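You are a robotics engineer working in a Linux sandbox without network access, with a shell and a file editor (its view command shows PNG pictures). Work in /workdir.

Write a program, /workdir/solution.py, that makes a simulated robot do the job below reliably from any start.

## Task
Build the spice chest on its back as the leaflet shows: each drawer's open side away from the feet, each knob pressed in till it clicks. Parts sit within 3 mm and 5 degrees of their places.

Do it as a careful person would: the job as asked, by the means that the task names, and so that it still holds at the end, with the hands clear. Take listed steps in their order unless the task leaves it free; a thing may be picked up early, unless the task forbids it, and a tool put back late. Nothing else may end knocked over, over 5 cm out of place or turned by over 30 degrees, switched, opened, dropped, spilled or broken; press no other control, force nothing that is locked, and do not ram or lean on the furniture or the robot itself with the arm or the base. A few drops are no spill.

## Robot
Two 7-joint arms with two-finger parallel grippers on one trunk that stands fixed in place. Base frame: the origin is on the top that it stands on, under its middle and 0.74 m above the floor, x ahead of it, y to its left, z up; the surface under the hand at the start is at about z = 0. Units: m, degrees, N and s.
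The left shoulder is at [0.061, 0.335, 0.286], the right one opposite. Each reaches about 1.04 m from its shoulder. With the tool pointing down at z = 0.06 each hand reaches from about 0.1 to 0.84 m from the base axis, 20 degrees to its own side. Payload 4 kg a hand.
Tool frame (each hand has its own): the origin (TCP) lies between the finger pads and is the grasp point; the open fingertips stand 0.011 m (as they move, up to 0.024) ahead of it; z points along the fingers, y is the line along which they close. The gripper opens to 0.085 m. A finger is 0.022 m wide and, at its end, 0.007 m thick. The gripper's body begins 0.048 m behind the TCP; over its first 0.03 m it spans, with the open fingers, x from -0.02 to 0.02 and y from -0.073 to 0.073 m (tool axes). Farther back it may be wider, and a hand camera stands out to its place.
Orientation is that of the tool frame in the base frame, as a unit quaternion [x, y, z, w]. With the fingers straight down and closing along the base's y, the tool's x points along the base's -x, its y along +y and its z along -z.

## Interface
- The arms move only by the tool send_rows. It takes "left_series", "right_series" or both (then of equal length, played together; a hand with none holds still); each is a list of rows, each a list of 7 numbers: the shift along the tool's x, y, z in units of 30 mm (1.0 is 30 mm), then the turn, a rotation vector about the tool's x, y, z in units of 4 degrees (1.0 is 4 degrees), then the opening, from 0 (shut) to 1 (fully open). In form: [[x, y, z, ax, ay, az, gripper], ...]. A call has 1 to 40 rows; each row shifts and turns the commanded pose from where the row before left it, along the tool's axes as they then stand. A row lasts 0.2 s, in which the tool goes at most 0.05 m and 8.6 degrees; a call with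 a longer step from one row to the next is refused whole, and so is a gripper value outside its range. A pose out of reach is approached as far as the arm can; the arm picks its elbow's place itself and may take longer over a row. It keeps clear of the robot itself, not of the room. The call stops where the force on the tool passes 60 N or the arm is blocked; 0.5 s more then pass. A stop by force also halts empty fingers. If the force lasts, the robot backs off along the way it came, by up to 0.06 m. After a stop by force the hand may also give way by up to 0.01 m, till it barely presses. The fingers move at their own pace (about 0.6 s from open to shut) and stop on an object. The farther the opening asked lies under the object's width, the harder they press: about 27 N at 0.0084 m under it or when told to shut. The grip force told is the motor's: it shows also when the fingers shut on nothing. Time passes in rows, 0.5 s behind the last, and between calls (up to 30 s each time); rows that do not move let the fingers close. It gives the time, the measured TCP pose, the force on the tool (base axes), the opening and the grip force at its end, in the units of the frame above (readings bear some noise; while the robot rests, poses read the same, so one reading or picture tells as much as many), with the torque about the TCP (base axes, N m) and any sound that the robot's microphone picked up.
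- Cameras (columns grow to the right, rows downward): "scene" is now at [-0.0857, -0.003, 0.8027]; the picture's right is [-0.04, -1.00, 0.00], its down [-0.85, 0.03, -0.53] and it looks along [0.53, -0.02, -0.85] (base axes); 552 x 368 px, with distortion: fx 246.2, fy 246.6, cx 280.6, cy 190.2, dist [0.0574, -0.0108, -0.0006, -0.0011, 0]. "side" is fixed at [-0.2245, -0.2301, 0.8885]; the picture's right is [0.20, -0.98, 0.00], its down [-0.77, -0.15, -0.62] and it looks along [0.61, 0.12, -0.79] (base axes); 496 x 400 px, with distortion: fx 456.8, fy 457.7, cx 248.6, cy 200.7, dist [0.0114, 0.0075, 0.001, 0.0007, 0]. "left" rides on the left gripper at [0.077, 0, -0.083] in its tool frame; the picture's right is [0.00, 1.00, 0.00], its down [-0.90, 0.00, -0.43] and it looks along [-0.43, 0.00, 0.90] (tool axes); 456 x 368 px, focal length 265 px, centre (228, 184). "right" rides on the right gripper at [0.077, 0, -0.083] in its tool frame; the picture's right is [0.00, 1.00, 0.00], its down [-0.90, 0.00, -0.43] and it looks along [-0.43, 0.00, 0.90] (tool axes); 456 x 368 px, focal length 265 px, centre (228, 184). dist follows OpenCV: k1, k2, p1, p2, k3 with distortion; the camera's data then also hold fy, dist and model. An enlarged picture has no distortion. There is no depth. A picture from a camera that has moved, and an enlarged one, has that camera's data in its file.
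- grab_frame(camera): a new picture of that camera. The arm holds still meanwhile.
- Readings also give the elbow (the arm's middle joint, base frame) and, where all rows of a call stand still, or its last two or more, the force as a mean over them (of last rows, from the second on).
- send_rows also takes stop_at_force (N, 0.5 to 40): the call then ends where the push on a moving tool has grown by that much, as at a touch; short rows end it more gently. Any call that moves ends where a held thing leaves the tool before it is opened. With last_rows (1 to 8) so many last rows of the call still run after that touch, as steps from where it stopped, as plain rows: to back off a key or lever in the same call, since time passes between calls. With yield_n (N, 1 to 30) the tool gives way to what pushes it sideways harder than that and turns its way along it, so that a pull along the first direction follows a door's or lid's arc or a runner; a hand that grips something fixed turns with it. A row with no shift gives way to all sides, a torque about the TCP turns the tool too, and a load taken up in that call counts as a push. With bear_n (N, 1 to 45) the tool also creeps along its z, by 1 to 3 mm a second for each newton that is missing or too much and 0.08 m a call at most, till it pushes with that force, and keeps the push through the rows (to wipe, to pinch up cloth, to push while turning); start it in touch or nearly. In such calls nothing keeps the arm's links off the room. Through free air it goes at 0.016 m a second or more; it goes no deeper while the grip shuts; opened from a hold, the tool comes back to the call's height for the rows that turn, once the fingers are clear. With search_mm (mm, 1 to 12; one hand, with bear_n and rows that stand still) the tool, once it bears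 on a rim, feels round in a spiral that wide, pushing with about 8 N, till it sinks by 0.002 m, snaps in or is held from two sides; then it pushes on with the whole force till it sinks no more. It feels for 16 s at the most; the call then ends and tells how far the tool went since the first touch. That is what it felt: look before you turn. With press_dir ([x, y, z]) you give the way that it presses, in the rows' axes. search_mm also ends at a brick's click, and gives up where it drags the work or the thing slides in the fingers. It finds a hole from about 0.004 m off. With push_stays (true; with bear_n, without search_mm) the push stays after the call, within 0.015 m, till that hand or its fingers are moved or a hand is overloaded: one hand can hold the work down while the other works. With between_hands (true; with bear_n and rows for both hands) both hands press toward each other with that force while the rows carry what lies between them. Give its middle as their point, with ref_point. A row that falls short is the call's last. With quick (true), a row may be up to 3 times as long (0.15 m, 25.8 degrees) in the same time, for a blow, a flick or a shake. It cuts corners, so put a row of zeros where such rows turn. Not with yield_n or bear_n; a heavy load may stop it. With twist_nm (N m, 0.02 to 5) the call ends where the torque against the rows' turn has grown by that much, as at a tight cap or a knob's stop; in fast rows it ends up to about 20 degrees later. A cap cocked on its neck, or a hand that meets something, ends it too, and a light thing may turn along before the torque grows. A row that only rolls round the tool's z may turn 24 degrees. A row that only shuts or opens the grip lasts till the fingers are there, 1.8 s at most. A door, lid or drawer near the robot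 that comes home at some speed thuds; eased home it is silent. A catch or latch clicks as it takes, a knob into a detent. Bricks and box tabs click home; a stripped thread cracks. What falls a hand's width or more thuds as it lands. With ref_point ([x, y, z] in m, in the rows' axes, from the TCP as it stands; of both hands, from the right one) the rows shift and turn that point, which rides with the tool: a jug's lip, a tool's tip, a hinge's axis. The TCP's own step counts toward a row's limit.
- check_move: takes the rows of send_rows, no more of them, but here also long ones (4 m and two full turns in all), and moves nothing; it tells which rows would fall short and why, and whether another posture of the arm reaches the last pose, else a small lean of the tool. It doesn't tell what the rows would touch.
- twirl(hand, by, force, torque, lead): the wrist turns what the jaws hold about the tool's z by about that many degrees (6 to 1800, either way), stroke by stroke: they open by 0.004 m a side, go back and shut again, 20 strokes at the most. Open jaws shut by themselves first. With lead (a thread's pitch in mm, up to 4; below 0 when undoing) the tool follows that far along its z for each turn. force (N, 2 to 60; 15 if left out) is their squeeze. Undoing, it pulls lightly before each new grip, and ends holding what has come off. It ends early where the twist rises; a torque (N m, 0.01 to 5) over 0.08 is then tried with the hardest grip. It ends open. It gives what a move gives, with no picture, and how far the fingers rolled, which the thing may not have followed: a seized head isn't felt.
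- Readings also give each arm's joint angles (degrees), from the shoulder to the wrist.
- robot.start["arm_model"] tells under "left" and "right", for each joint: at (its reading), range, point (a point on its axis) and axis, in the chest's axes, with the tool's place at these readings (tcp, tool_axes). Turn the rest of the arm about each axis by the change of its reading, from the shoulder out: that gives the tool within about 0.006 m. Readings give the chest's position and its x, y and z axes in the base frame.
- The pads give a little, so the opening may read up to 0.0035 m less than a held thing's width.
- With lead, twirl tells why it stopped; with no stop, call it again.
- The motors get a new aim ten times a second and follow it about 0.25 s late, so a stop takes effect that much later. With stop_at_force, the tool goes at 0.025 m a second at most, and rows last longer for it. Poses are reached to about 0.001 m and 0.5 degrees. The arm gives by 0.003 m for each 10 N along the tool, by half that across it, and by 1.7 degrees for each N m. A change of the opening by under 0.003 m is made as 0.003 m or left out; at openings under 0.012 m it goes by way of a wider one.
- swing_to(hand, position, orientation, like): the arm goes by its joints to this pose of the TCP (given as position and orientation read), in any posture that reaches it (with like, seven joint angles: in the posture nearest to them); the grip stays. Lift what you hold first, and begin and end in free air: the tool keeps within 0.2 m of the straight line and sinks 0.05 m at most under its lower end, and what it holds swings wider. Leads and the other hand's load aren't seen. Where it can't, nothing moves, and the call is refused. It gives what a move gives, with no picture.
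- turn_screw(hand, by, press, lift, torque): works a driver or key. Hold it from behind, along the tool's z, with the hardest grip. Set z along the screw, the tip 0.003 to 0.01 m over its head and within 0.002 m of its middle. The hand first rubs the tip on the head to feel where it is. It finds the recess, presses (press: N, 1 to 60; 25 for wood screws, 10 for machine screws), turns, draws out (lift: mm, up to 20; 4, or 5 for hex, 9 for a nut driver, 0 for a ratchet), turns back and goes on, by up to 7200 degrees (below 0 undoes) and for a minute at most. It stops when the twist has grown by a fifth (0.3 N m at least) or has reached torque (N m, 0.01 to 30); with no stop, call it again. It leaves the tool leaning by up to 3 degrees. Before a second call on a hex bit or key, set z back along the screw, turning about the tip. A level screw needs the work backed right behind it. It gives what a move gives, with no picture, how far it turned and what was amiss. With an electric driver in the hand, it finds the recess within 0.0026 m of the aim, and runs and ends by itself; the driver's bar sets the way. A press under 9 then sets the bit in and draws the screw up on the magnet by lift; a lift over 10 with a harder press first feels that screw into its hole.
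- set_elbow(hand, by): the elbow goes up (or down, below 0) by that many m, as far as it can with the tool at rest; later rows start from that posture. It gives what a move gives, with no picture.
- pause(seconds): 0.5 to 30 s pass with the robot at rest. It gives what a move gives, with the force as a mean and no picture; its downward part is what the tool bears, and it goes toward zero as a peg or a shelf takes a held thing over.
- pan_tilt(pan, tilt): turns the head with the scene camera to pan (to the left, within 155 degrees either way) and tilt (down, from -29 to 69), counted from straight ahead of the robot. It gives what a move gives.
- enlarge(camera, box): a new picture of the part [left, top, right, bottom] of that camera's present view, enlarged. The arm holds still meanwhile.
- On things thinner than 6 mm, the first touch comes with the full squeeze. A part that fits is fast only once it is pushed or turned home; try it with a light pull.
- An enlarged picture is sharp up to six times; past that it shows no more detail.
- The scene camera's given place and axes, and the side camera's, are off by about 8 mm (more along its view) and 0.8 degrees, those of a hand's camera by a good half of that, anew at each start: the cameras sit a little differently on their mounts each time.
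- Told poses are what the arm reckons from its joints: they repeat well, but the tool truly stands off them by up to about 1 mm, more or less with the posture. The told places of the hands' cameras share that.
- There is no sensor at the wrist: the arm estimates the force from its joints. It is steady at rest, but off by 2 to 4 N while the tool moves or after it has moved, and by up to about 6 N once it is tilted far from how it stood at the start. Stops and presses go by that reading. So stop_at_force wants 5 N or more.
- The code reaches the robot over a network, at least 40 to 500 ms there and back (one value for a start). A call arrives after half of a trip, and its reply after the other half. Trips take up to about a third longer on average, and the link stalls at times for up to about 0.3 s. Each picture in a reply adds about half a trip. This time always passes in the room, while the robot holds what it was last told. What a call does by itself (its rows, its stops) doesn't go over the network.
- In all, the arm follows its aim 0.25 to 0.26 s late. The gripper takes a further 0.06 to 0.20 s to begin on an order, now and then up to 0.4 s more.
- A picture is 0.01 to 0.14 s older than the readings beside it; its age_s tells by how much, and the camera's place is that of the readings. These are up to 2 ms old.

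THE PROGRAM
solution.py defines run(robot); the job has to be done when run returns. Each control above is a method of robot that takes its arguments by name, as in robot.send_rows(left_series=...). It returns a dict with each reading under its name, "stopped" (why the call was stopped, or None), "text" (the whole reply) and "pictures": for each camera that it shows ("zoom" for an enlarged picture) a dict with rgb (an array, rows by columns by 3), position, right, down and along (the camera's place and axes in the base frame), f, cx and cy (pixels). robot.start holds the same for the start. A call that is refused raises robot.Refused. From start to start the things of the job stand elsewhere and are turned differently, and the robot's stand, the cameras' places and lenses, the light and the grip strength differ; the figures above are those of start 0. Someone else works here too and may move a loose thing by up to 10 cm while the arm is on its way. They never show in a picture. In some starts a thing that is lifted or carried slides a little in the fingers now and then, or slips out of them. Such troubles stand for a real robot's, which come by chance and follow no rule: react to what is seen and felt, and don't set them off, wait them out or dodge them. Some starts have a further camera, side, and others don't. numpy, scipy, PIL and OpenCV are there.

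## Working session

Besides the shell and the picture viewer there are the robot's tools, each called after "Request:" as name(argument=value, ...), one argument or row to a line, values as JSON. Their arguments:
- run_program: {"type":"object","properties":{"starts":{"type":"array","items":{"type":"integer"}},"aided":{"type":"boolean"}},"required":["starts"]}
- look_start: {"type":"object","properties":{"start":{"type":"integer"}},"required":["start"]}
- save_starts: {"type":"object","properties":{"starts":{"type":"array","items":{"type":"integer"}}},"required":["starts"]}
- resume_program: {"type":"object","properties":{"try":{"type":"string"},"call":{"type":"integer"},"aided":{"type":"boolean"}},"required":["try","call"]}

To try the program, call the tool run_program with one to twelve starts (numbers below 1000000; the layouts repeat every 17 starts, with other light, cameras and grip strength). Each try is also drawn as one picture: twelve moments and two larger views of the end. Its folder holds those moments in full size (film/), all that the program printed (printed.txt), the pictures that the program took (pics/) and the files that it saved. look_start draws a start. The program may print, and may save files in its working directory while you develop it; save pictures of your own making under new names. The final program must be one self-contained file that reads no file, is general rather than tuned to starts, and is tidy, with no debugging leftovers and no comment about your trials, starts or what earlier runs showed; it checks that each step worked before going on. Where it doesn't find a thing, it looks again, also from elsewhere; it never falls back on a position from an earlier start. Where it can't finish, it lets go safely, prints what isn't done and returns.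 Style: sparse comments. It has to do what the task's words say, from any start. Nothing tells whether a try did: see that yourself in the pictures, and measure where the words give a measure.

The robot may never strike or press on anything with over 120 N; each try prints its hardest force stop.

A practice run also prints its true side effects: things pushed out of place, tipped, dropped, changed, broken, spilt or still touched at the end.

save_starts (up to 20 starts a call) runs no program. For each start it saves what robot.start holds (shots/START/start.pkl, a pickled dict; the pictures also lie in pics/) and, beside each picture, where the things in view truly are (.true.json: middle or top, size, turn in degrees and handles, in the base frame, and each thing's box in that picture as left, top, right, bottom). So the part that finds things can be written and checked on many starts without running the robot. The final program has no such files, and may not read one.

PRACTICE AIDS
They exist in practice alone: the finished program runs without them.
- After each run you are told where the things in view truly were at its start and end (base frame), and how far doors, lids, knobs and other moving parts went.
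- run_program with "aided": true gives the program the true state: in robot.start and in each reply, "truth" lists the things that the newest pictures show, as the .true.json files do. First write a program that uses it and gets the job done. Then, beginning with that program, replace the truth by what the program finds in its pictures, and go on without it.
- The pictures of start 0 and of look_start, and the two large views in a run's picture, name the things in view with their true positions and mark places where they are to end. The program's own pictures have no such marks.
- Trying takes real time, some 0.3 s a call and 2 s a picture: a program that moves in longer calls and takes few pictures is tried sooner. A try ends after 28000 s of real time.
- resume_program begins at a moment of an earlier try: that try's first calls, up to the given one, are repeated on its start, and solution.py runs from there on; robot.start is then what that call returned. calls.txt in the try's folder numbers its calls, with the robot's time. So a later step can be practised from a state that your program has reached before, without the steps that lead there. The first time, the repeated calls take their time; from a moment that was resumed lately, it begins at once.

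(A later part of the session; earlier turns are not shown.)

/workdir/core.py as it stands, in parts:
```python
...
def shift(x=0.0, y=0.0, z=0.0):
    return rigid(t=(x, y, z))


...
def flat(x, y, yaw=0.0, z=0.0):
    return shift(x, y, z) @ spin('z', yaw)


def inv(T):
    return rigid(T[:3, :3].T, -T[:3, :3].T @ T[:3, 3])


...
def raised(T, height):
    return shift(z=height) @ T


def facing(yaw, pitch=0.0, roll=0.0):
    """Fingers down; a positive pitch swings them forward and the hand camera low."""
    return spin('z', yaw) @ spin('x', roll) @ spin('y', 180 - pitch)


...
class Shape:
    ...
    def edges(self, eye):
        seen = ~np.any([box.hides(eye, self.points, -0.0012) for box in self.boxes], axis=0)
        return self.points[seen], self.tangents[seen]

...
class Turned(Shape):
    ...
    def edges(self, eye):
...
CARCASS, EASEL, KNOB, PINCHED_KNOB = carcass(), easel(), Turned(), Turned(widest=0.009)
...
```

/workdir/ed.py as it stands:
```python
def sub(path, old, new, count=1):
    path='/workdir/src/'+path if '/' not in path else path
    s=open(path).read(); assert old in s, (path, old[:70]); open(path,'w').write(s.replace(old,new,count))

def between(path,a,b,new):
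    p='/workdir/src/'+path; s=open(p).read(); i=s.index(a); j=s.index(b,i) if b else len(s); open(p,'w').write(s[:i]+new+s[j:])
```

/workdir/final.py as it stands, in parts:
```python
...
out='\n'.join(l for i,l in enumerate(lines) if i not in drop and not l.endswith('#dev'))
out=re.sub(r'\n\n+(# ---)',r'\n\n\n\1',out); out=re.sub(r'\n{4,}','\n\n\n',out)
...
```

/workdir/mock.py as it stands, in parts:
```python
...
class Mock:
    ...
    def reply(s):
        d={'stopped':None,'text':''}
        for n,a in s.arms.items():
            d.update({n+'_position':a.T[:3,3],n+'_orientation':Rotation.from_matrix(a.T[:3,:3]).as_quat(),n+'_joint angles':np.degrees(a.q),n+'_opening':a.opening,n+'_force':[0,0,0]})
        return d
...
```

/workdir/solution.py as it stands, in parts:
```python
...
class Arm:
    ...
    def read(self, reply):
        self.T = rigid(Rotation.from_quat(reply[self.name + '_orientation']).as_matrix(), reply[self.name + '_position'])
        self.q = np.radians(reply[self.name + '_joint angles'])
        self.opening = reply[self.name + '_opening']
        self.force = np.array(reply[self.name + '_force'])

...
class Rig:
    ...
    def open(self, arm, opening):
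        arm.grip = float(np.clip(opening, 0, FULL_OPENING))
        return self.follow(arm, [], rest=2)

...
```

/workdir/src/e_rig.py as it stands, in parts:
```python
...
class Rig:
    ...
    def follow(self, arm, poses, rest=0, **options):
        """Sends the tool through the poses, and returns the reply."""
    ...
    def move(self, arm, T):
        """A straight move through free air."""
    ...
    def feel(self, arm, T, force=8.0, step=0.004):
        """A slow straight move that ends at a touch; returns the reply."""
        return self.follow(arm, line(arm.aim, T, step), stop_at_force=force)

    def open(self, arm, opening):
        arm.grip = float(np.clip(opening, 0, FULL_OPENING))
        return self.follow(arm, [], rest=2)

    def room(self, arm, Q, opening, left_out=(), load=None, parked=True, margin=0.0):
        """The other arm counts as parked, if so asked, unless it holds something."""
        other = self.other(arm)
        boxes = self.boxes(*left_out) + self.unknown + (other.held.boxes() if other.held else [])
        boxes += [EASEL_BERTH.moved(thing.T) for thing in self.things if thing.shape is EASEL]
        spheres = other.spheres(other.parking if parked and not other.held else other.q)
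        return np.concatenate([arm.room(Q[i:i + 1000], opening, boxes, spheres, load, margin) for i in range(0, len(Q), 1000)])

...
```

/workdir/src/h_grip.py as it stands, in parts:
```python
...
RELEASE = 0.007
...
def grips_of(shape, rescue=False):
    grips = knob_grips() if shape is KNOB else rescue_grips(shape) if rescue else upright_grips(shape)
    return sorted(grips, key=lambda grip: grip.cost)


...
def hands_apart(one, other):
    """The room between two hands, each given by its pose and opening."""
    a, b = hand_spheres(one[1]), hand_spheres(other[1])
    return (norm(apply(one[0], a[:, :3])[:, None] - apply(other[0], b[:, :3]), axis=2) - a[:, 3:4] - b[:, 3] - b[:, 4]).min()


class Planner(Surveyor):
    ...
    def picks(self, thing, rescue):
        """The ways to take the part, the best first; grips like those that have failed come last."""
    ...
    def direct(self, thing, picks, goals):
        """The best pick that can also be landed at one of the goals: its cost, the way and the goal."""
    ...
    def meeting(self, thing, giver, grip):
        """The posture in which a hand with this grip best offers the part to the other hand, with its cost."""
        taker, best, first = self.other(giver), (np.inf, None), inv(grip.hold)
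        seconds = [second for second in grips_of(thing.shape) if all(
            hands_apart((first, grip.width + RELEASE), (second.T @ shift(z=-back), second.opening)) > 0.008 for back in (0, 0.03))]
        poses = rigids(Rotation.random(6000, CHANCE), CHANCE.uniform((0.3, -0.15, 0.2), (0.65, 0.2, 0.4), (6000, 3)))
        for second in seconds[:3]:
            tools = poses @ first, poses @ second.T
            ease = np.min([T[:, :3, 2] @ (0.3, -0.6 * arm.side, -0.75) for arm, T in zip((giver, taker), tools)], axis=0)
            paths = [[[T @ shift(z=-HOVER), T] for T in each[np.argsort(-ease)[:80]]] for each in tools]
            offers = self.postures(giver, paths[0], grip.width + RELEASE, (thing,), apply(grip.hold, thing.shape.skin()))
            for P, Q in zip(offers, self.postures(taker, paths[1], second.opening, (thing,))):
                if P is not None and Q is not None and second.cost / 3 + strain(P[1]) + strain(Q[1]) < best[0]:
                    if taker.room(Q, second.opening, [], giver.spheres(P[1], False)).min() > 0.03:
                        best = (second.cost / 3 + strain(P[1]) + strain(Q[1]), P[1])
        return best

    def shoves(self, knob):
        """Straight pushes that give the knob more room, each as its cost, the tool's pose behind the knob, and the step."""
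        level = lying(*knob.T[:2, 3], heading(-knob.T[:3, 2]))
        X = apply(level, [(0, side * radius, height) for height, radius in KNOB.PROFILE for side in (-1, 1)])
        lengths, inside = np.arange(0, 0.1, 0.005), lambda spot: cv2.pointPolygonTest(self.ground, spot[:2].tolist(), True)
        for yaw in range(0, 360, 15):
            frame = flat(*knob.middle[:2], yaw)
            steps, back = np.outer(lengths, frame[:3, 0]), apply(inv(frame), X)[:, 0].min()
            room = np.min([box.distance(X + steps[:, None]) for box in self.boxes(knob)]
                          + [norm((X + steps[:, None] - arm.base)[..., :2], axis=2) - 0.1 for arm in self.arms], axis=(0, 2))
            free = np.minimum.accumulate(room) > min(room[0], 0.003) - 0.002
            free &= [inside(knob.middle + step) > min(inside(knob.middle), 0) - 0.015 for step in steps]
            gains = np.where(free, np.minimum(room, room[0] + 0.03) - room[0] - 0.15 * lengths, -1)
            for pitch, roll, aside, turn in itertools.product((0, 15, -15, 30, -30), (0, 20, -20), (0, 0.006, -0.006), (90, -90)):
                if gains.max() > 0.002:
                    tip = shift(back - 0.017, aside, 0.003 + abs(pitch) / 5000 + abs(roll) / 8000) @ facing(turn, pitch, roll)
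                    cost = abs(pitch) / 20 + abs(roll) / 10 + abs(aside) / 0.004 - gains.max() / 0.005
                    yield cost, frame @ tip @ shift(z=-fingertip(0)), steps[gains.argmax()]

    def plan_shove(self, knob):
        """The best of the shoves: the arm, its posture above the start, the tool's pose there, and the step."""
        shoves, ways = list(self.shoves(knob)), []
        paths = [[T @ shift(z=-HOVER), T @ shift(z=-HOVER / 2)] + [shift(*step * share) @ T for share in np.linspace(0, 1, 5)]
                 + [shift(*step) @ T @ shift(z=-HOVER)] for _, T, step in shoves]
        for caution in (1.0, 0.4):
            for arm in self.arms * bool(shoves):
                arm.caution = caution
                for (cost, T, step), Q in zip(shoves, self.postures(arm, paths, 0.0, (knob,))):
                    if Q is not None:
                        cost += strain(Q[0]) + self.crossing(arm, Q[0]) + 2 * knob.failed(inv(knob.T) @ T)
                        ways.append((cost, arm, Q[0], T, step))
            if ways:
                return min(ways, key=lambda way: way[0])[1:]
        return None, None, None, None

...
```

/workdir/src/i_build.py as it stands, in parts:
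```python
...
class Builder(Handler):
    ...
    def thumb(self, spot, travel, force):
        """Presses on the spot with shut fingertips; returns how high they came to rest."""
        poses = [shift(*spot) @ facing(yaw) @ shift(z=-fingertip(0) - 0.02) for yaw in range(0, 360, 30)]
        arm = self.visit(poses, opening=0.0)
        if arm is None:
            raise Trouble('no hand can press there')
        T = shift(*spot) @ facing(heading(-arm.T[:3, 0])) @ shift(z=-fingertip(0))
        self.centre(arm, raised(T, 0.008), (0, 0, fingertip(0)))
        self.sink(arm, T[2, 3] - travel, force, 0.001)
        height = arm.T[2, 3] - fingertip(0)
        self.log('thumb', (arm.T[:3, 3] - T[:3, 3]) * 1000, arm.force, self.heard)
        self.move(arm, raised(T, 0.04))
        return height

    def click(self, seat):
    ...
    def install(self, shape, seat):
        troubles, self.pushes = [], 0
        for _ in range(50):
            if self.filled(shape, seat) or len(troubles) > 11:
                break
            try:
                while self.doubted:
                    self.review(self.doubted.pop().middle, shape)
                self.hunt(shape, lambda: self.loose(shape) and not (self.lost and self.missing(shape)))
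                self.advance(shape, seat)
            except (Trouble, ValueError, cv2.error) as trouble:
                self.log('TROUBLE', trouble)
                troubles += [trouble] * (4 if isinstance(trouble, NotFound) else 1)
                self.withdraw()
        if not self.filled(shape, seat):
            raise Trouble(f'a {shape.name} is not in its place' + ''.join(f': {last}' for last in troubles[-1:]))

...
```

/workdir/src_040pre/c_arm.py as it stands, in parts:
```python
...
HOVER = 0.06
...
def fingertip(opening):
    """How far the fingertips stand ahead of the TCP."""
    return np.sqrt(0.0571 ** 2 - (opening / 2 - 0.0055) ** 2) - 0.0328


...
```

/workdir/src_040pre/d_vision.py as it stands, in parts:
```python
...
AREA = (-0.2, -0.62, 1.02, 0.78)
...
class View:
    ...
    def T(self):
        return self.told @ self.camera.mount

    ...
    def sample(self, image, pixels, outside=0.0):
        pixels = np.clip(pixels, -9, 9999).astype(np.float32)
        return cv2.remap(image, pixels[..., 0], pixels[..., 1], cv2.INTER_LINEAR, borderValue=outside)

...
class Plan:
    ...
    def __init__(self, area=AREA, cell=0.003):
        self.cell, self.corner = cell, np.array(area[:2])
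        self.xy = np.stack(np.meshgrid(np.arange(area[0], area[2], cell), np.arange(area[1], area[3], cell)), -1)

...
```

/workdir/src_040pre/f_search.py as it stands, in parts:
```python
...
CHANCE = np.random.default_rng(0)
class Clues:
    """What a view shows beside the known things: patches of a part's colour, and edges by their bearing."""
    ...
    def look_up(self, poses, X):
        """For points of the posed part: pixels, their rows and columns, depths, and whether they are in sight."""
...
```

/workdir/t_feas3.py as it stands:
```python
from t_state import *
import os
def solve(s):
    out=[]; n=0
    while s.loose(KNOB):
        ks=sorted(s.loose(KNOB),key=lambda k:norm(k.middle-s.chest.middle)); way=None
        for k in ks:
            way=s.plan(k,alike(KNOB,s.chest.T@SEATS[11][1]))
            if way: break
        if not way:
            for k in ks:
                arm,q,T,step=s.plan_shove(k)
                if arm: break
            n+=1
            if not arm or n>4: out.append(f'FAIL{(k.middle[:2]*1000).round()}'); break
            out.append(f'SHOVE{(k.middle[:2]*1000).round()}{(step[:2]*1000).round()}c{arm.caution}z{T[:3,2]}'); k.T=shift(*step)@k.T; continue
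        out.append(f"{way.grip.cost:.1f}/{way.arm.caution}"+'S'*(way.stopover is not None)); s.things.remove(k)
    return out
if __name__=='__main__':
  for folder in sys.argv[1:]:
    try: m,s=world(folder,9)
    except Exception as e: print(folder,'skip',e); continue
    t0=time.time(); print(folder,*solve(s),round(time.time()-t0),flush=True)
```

View /workdir/runs/042_start73/film.png

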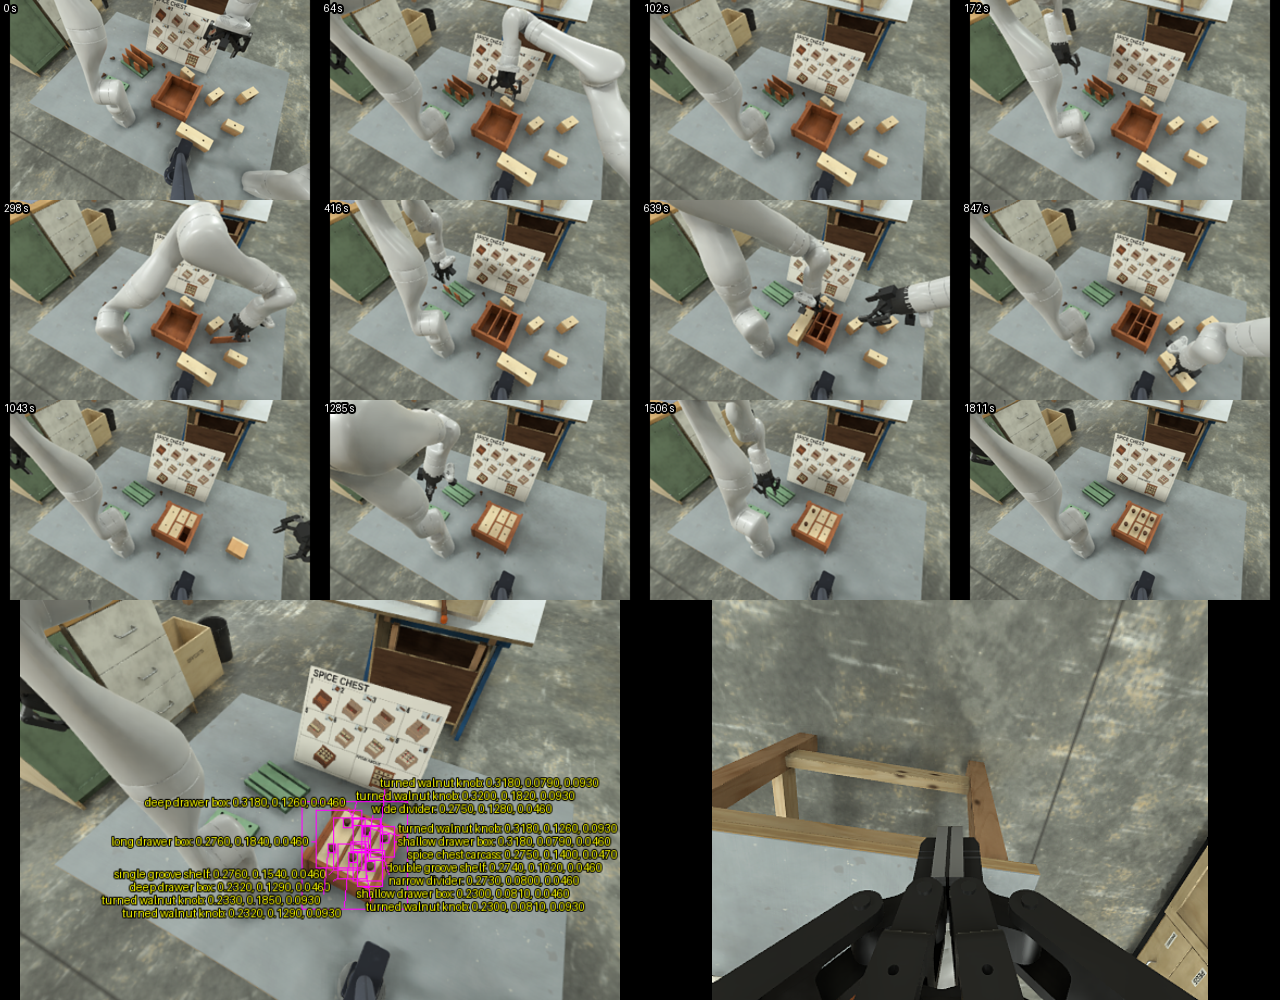

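```bash
cd /workdir && export OPENBLAS_NUM_THREADS=1 && PYTHONPATH=. python3 - <<'E'
from ed import *
sub('i_build.py',"""                self.log('TROUBLE', trouble)
""","""                self.log('TROUBLE', trouble)
                print('Setback:', trouble)
""")
E
python3 final.py; awk 'length>125 {print FILENAME": "FNR": "length}' src/*.py; grep -n "^ *#\| # " solution.py; sed -n '1,18p;47,134p' src/c_arm.py
```

```text
2507 lines; longest 135
src/d_vision.py: 166: 127
src/e_rig.py: 134: 127
src/f_find.py: 179: 126
src/f_search.py: 83: 129
src/f_search.py: 110: 133
src/f_search.py: 121: 135
src/g_survey.py: 224: 126
src/h_grip.py: 218: 131
src/h_grip.py: 244: 130
src/h_grip.py: 246: 126
src/h_grip.py: 253: 126
src/h_grip.py: 277: 131
26:# ---------------------------------------------------------------- poses
136:# ---------------------------------------------------------------- the kit
137:# A part's frame: origin under its middle, x along it, y toward its open or grooved side.
316:# The leaflet's steps: each part and its place in the carcass, whose feet lie toward -y.
362:# ---------------------------------------------------------------- the arms
520:# ---------------------------------------------------------------- pictures
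790:# ---------------------------------------------------------------- moving and looking
1083:# ---------------------------------------------------------------- telling the parts
1271:# ---------------------------------------------------------------- searching for a part that may lie in any way
1480:# ---------------------------------------------------------------- finding the kit
1785:# ---------------------------------------------------------------- choosing how to take a part
2073:# ---------------------------------------------------------------- handling a part
2255:# ---------------------------------------------------------------- building

# ---------------------------------------------------------------- the arms

FULL_OPENING = 0.085
HOVER = 0.06
CAMERA = rigid(np.array([[0, 1, 0], [-0.9018, 0, -0.4322], [-0.4322, 0, 0.9018]]).T, (0.077, 0, -0.083))
MAST = np.array([(-0.012 - 0.09 * z, 0, z, 0.057) for z in np.arange(0.03, 0.9, 0.05)])
BODY_SPHERES = [(0, -0.015, -0.07, 0.024), (0, 0.015, -0.07, 0.024), (0, 0, -0.115, 0.043), (0, 0, -0.16, 0.042),
                (0, 0, -0.2, 0.042), (0, 0, -0.25, 0.046), (0, 0, -0.305, 0.052), (-0.042, 0, -0.1, 0.024),
                (0.082, 0, -0.098, 0.022), (0.055, 0, -0.112, 0.012), (0.06, -0.028, -0.152, 0.026),
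                (0.06, 0.028, -0.152, 0.026)]


def fingertip(opening):
    """How far the fingertips stand ahead of the TCP."""
    return np.sqrt(0.0571 ** 2 - (opening / 2 - 0.0055) ** 2) - 0.0328


        self.limits = np.radians(np.array(model['range']) + (6, -6))
        self.limits[[3, 5, 6]] = np.radians([(14, 142), (14, 114), (-163, 163)])
        self.pivots = apply(chest, model['point'])
        self.axes = unit(np.array(model['axis']) @ chest[:3, :3].T)
        self.rest = chest @ rigid(Rotation.from_matrix(np.array(model['tool_axes']).T).as_matrix(), model['tcp'])
        self.twists = np.zeros((7, 4, 4))
        for X, axis, pivot in zip(self.twists, self.axes, self.pivots):
            X[:3, :3], X[:3, 3] = np.cross(np.eye(3), axis), np.cross(pivot, axis)
        self.base = self.pivots[0] * (1, 1, 0)
        self.column = np.array([(*self.base[:2], z, 0.051) for z in np.arange(0.02, 0.33, 0.03)])
        self.read(start)
        self.aim, self.origin, self.grip = self.T, self.q, FULL_OPENING
        self.held, self.hold = None, None
        self.caution = 1.0
        self.parking = self.solve([shift(0.12, 0.67 * self.side, 0.37) @ facing(-100 * self.side)])[0][0]

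    def read(self, reply):
        self.T = rigid(Rotation.from_quat(reply[self.name + '_orientation']).as_matrix(), reply[self.name + '_position'])
        self.q = np.radians(reply[self.name + '_joint angles'])
        self.opening = reply[self.name + '_opening']
        self.force = np.array(reply[self.name + '_force'])

    def forward(self, Q):
        G = np.tile(np.eye(4), (len(Q), 1, 1))
        pivots, axes = [], []
        for X, axis, pivot, angle in zip(self.twists, self.axes, self.pivots, (Q - self.zero).T[:, :, None, None]):
            pivots.append(G[:, :3, :3] @ pivot + G[:, :3, 3])
            axes.append(G[:, :3, :3] @ axis)
            G = G @ (np.eye(4) + np.sin(angle) * X + (1 - np.cos(angle)) * (X @ X))
        return G @ self.rest, np.stack(pivots, 1), np.stack(axes, 1)

    def solve(self, targets, swivel=0.0, seed=None):
        """Elbow-up postures for the targets with joint 3 at swivel (or near seed), and which are usable."""
        targets = np.array(targets)
        wrist = targets[:, :3, 3] - 0.31 * targets[:, :3, 2] - self.base
        Q = np.tile([0, 0.4, 0, 1.6, 0, 1.2, 0] if seed is None else seed, (len(targets), 1))
        if seed is None:
            Q[:, 2] = swivel
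            Q[:, 0] = np.arctan2(wrist[:, 1], wrist[:, 0]) * self.axes[0, 2] + 0.6 * Q[:, 2]
            T, _, axes = self.forward(Q)
            x, want = T[:, :3, 0], targets[:, :3, 0]
            Q[:, 6] = np.arctan2((np.cross(x, want) * axes[:, 6]).sum(1), (x * want).sum(1))
        for _ in range(22):
            T, pivots, axes = self.forward(Q)
            turn = Rotation.from_matrix(targets[:, :3, :3] @ T[:, :3, :3].transpose(0, 2, 1)).as_rotvec()
            error = np.c_[targets[:, :3, 3] - T[:, :3, 3], 0.3 * turn]
            if abs(error).max() < 1e-4:
                break
            J = np.concatenate([np.cross(axes, T[:, None, :3, 3] - pivots), 0.3 * axes], 2)
            J[:, 2] *= seed is not None
            step = (J @ np.linalg.solve(J.transpose(0, 2, 1) @ J + 1e-4 * np.eye(6), error[..., None]))[..., 0]
            Q += step / np.maximum(abs(step).max(1, keepdims=True) / 0.4, 1)
        reached = abs(error).max(1) < 5e-4
        if seed is not None:
            return Q, reached
        Q = (Q + np.pi) % (2 * np.pi) - np.pi
        return Q, reached & ((Q > self.limits[:, 0]) & (Q < self.limits[:, 1])).all(1)

    def allows(self, Q, *ends):
        """For each posture, whether the shoulder, elbow and wrist are bent within their range or that of the ends."""
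        low, high = np.min([self.limits[:, 0], *ends], axis=0), np.max([self.limits[:, 1], *ends], axis=0)
        return ((Q > low - 0.01) & (Q < high + 0.01))[:, 1::2].all(1)

    def links(self, pivots):
        """Spheres along the upper arm and the forearm."""
        share = np.linspace(0.15, 1, 7)[:, None]
        spans = [pivots[:, a, None] * (1 - share) + pivots[:, b, None] * share for a, b in ((1, 3), (3, 5))]
        return np.concatenate(spans, 1), np.r_[np.full(7, 0.058), np.linspace(0.052, 0.044, 7)]

    def spheres(self, q, with_hand=True):
        T, pivots, _ = self.forward(q[None])
        centres, radii = self.links(pivots)
        parts = [self.column, np.c_[centres[0], radii + 0.008]]
        if with_hand:
            hand = hand_spheres(self.opening)
            parts.append(np.c_[apply(T[0], hand[:, :3]), hand[:, 3] + (0.002 if self.held else 0.008)])
        return np.vstack(parts)

    def load(self):
        """Points on what the hand holds, in the tool frame."""
        return np.zeros((0, 3)) if self.held is None else apply(self.hold, self.held.shape.skin())

    def lowest(self, Q):
        """How low the hand and its load get in these postures."""
        spheres = np.vstack([hand_spheres(self.opening)[:, :4], np.pad(self.load(), ((0, 0), (0, 1)))])
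        rows = self.forward(Q)[0][:, 2]
        return (rows[:, :3] @ spheres[:, :3].T + rows[:, 3:] - spheres[:, 3]).min()
```

```bash
cd /workdir && export OPENBLAS_NUM_THREADS=1 && python3 - <<'E'
import ast
t=ast.parse(open('solution.py').read())
ld={n.attr for n in ast.walk(t) if isinstance(n,ast.Attribute) and isinstance(n.ctx,ast.Load)}
print({n.attr for n in ast.walk(t) if isinstance(n,ast.Attribute) and isinstance(n.ctx,ast.Store)}-ld)
E
grep -n "\.force\b" solution.py; for p in d_vision:166 e_rig:134 f_find:179 f_search:83 f_search:110 f_search:121 g_survey:224 h_grip:218 h_grip:244 h_grip:246 h_grip:253 h_grip:277; do sed -n "${p#*:}p" src/${p%:*}.py; done; grep -n "self.thumb(\|self.feel(\|self.sink(\|self.open(" solution.py | grep "= self\|return self\|if self"
```

```text
{'force', 'corner'}
427:        self.force = np.array(reply[self.name + '_force'])
                left, right = (view.sample(view.image, np.clip(pixels + side, 0, view.size - 1)) for side in (across, -across))
        return np.concatenate([arm.room(Q[i:i + 1000], opening, boxes, spheres, load, margin) for i in range(0, len(Q), 1000)])
            if 2.2e-4 < stats[label, 4] / scale ** 2 < 7.5e-4 and (AREA[:2] < spot[:2]).all() and (spot[:2] < AREA[2:]).all():
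                edges.append((box.T[:3, 3] + a * axes[i] + s * out[j] + t * out[k], cell[i] * axes[i], s * axes[j], t * axes[k]))
    votes = sum(each.patches[v, u] * seen for each in clues for _, v, u, _, seen in [each.look_up(inv(each.view.T)[None], spots)])[0]
        twists = CHANCE.normal(size=(n, 6)) * (CHANCE.random((n, 6)) < 0.35) * blur * 0.001 * np.exp(CHANCE.uniform(-1.5, 1.8, (n, 1)))
        _, _, stats, centres = cv2.connectedComponentsWithStats(Clues(view, shape.colour, self.things).stray.astype(np.uint8))
            hands_apart((first, grip.width + RELEASE), (second.T @ shift(z=-back), second.opening)) > 0.008 for back in (0, 0.03))]
            for pitch, roll, aside, turn in itertools.product((0, 15, -15, 30, -30), (0, 20, -20), (0, 0.006, -0.006), (90, -90)):
                    tip = shift(back - 0.017, aside, 0.003 + abs(pitch) / 5000 + abs(roll) / 8000) @ facing(turn, pitch, roll)
        paths = [[T @ shift(z=-HOVER), T @ shift(z=-HOVER / 2)] + [shift(*step * share) @ T for share in np.linspace(0, 1, 5)]
            other_cost, other, stopover = self.direct(thing, picks[:40 if rescue and thing.shape is not KNOB else None], stopovers)
904:        return self.feel(arm, raised(arm.aim, z - arm.aim[2, 3]), force, step)
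```

```bash
cd /workdir && export OPENBLAS_NUM_THREADS=1 && sed -n 80,84p src/f_search.py && PYTHONPATH=. python3 - <<'E'
from ed import *
sub('c_arm.py',"""self.force = np.array(reply[self.name + '_force'])""","""self.force = np.array(reply[self.name + '_force'])  #dev""")
sub('d_vision.py',"self.cell, self.corner = cell, np.array(area[:2])","self.cell = cell")
sub('d_vision.py',"""                left, right = (view.sample(view.image, np.clip(pixels + side, 0, view.size - 1)) for side in (across, -across))""",
"""                left, right = (view.sample(view.image, np.clip(pixels + side, 0, view.size - 1))
                               for side in (across, -across))""")
sub('e_rig.py',"""        return np.concatenate([arm.room(Q[i:i + 1000], opening, boxes, spheres, load, margin) for i in range(0, len(Q), 1000)])""",
"""        batches = np.array_split(Q, len(Q) // 1000 + 1)
        return np.concatenate([arm.room(batch, opening, boxes, spheres, load, margin) for batch in batches])""")
sub('e_rig.py',"        return self.feel(arm, raised(","        self.feel(arm, raised(")
sub('e_rig.py','''ends at a touch; returns the reply."""
        return self.follow(''','''ends at a touch."""
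        self.follow(''')
sub('e_rig.py',"        return self.follow(arm, [], rest=2)","        self.follow(arm, [], rest=2)")
sub('i_build.py','''with shut fingertips; returns how high they came to rest."""''','''with shut fingertips."""''')
sub('i_build.py',"""        height = arm.T[2, 3] - fingertip(0)
""","")
sub('i_build.py',"""        self.move(arm, raised(T, 0.04))
        return height
""","""        self.move(arm, raised(T, 0.04))
""")
sub('f_find.py',"""            if 2.2e-4 < stats[label, 4] / scale ** 2 < 7.5e-4 and (AREA[:2] < spot[:2]).all() and (spot[:2] < AREA[2:]).all():""",
"""            on_top = (AREA[:2] < spot[:2]).all() and (spot[:2] < AREA[2:]).all()
            if on_top and 2.2e-4 < stats[label, 4] / scale ** 2 < 7.5e-4:""")
sub('f_search.py',"""                edges.append((box.T[:3, 3] + a * axes[i] + s * out[j] + t * out[k], cell[i] * axes[i], s * axes[j], t * axes[k]))""",
"""                middle = box.T[:3, 3] + a * axes[i] + s * out[j] + t * out[k]
                edges.append((middle, cell[i] * axes[i], s * axes[j], t * axes[k]))""")
sub('f_search.py',"""    votes = sum(each.patches[v, u] * seen for each in clues for _, v, u, _, seen in [each.look_up(inv(each.view.T)[None], spots)])[0]""",
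"""    votes = sum(each.patches[v, u] * seen for each in clues
                for _, v, u, _, seen in [each.look_up(inv(each.view.T)[None], spots)])[0]""")
sub('f_search.py',"""        twists = CHANCE.normal(size=(n, 6)) * (CHANCE.random((n, 6)) < 0.35) * blur * 0.001 * np.exp(CHANCE.uniform(-1.5, 1.8, (n, 1)))""",
"""        twists = CHANCE.normal(size=(n, 6)) * (CHANCE.random((n, 6)) < 0.35)
        twists *= blur * 0.001 * np.exp(CHANCE.uniform(-1.5, 1.8, (n, 1)))""")
sub('g_survey.py',"""        _, _, stats, centres = cv2.connectedComponentsWithStats(Clues(view, shape.colour, self.things).stray.astype(np.uint8))""",
"""        patches = Clues(view, shape.colour, self.things).stray.astype(np.uint8)
        _, _, stats, centres = cv2.connectedComponentsWithStats(patches)""")
sub('h_grip.py',"""        seconds = [second for second in grips_of(thing.shape) if all(
            hands_apart((first, grip.width + RELEASE), (second.T @ shift(z=-back), second.opening)) > 0.008 for back in (0, 0.03))]""",
"""        seconds = [second for second in grips_of(thing.shape)
                   if all(hands_apart((first, grip.width + RELEASE), (second.T @ shift(z=-back), second.opening)) > 0.008
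                          for back in (0, 0.03))]""")
between('h_grip.py',"            for pitch, roll, aside, turn in itertools.product((0, 15","    def plan_shove","""            for pitch, roll, aside, turn in stances * bool(gains.max() > 0.002):
                tip = shift(back - 0.017, aside, 0.003 + abs(pitch) / 5000 + abs(roll) / 8000) @ facing(turn, pitch, roll)
                cost = abs(pitch) / 20 + abs(roll) / 10 + abs(aside) / 0.004 - gains.max() / 0.005
                yield cost, frame @ tip @ shift(z=-fingertip(0)), steps[gains.argmax()]

""")
sub('h_grip.py',"""        for yaw in range(0, 360, 15):
            frame = flat(""","""        stances = list(itertools.product((0, 15, -15, 30, -30), (0, 20, -20), (0, 0.006, -0.006), (90, -90)))
        for yaw in range(0, 360, 15):
            frame = flat(""")
sub('h_grip.py',"""        paths = [[T @ shift(z=-HOVER), T @ shift(z=-HOVER / 2)] + [shift(*step * share) @ T for share in np.linspace(0, 1, 5)]
                 + [shift(*step) @ T @ shift(z=-HOVER)] for _, T, step in shoves]""",
"""        stages = [(0, HOVER), (0, HOVER / 2), (0, 0), (0.25, 0), (0.5, 0), (0.75, 0), (1, 0), (1, HOVER)]
        paths = [[shift(*step * share) @ T @ shift(z=-back) for share, back in stages] for _, T, step in shoves]""")
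sub('h_grip.py',"""            other_cost, other, stopover = self.direct(thing, picks[:40 if rescue and thing.shape is not KNOB else None], stopovers)""",
"""            shortlist = picks[:40] if rescue and thing.shape is not KNOB else picks
            other_cost, other, stopover = self.direct(thing, shortlist, stopovers)""")
E
sed -n 76,88p src/f_search.py; sed -n 119,128p src/f_search.py; sed -n 232,268p src/h_grip.py; ./build.sh tail_dev.py; python3 t_feas3.py 039_start62; python3 final.py
```

```text
            for side, a, b in itertools.product((-1, 1), steps[j], steps[k]):
                faces.append((box.T[:3, 3] + side * out[i] + a * axes[j] + b * axes[k], side * axes[i], cell[j] * cell[k]))
            for s, t, a in itertools.product((-1, 1), (-1, 1), steps[i]):
                edges.append((box.T[:3, 3] + a * axes[i] + s * out[j] + t * out[k], cell[i] * axes[i], s * axes[j], t * axes[k]))
        self.points, self.normals, self.areas = map(np.array, zip(*faces))
        for box, (i, j, k) in itertools.product(shape.boxes, ((0, 1, 2), (1, 2, 0), (2, 0, 1))):
            counts = np.clip(np.ceil(box.half / (0.005 if shape is KNOB else 0.011)), 1, 6).astype(int)
            steps = [((np.arange(n) + 0.5) * 2 / n - 1) * half for n, half in zip(counts, box.half)]
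            cell, out = 2 * box.half / counts, axes * box.half
            for side, a, b in itertools.product((-1, 1), steps[j], steps[k]):
                faces.append((box.T[:3, 3] + side * out[i] + a * axes[j] + b * axes[k], side * axes[i], cell[j] * cell[k]))
            for s, t, a in itertools.product((-1, 1), (-1, 1), steps[i]):
                middle = box.T[:3, 3] + a * axes[i] + s * out[j] + t * out[k]
                edges.append((middle, cell[i] * axes[i], s * axes[j], t * axes[k]))
        self.points, self.normals, self.areas = map(np.array, zip(*faces))
        self.middles, self.spans, *self.flanks = np.reshape(edges, (-1, 4, 3)).swapaxes(0, 1)


    poses = rigids(Rotation.from_euler('ZXY', angles, degrees=True), spots) @ inv(middle)
    poses = np.array(list(guesses) + list(poses[np.argsort(-merit(poses, 6))[:64]]))
    for count, blur in [(len(poses), 6)] * 6 + [(32, 4)] * 8 + [(16, 2.5)] * 10 + [(6, 1.5)] * 10:
        n = count * 40
        twists = CHANCE.normal(size=(n, 6)) * (CHANCE.random((n, 6)) < 0.35)
        twists *= blur * 0.001 * np.exp(CHANCE.uniform(-1.5, 1.8, (n, 1)))
        pivots = middle[:3, 3] + CHANCE.integers(-1, 2, (n, 3)) * shape.half
        turns = Rotation.from_rotvec(twists[:, 3:] / shape.half.max() * 1.5)
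        changes = rigids(turns, pivots - turns.apply(pivots) + twists[:, :3]).reshape(count, -1, 4, 4)
        changes[:, 0] = np.eye(4)
    def shoves(self, knob):
        """Straight pushes that give the knob more room, each as its cost, the tool's pose behind the knob, and the step."""
        level = lying(*knob.T[:2, 3], heading(-knob.T[:3, 2]))
        X = apply(level, [(0, side * radius, height) for height, radius in KNOB.PROFILE for side in (-1, 1)])
        lengths, inside = np.arange(0, 0.1, 0.005), lambda spot: cv2.pointPolygonTest(self.ground, spot[:2].tolist(), True)
        stances = list(itertools.product((0, 15, -15, 30, -30), (0, 20, -20), (0, 0.006, -0.006), (90, -90)))
        for yaw in range(0, 360, 15):
            frame = flat(*knob.middle[:2], yaw)
            steps, back = np.outer(lengths, frame[:3, 0]), apply(inv(frame), X)[:, 0].min()
            room = np.min([box.distance(X + steps[:, None]) for box in self.boxes(knob)]
                          + [norm((X + steps[:, None] - arm.base)[..., :2], axis=2) - 0.1 for arm in self.arms], axis=(0, 2))
            free = np.minimum.accumulate(room) > min(room[0], 0.003) - 0.002
            free &= [inside(knob.middle + step) > min(inside(knob.middle), 0) - 0.015 for step in steps]
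            gains = np.where(free, np.minimum(room, room[0] + 0.03) - room[0] - 0.15 * lengths, -1)
            for pitch, roll, aside, turn in stances * bool(gains.max() > 0.002):
                tip = shift(back - 0.017, aside, 0.003 + abs(pitch) / 5000 + abs(roll) / 8000) @ facing(turn, pitch, roll)
                cost = abs(pitch) / 20 + abs(roll) / 10 + abs(aside) / 0.004 - gains.max() / 0.005
                yield cost, frame @ tip @ shift(z=-fingertip(0)), steps[gains.argmax()]

    def plan_shove(self, knob):
        """The best of the shoves: the arm, its posture above the start, the tool's pose there, and the step."""
        shoves, ways = list(self.shoves(knob)), []
        stages = [(0, HOVER), (0, HOVER / 2), (0, 0), (0.25, 0), (0.5, 0), (0.75, 0), (1, 0), (1, HOVER)]
        paths = [[shift(*step * share) @ T @ shift(z=-back) for share, back in stages] for _, T, step in shoves]
        for caution in (1.0, 0.4):
            for arm in self.arms * bool(shoves):
                arm.caution = caution
                for (cost, T, step), Q in zip(shoves, self.postures(arm, paths, 0.0, (knob,))):
                    if Q is not None:
                        cost += strain(Q[0]) + self.crossing(arm, Q[0]) + 2 * knob.failed(inv(knob.T) @ T)
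                        ways.append((cost, arm, Q[0], T, step))
            if ways:
                return min(ways, key=lambda way: way[0])[1:]
        return None, None, None, None

    def plan(self, thing, goals):
        """How to take the part, and a stopover on the top or a change of hands if that is wanted for a better grip."""
039_start62 2.1/1.0 6.9/0.15S 0.0/1.0 0.8/1.0 2.1/1.0 SHOVE[ 158. -160.][ -0. -65.]c1.0z[ 0. -0. -1.] 5.3/1.0S 34
2513 lines; longest 125
```

```bash
cd /workdir && sed -n 68,76p src/f_search.py; python3 -c "import solution"; cp solution.py final_043.py; python3 -c "print([(n,n%17) for n in range(500004,500028)])"
```

```text
        return score + (norm(along, axis=2) * seen * (near - 0.3)).sum(1)


class Hull:
    """Points spread over the faces of a shape's boxes and along their edges."""

    def __init__(self, shape):
        faces, edges, axes = [], [], np.eye(3)
        for box, (i, j, k) in itertools.product(shape.boxes, ((0, 1, 2), (1, 2, 0), (2, 0, 1))):
[(500004, 0), (500005, 1), (500006, 2), (500007, 3), (500008, 4), (500009, 5), (500010, 6), (500011, 7), (500012, 8), (500013, 9), (500014, 10), (500015, 11), (500016, 12), (500017, 13), (500018, 14), (500019, 15), (500020, 16), (500021, 0), (500022, 1), (500023, 2), (500024, 3), (500025, 4), (500026, 5), (500027, 6)]
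```

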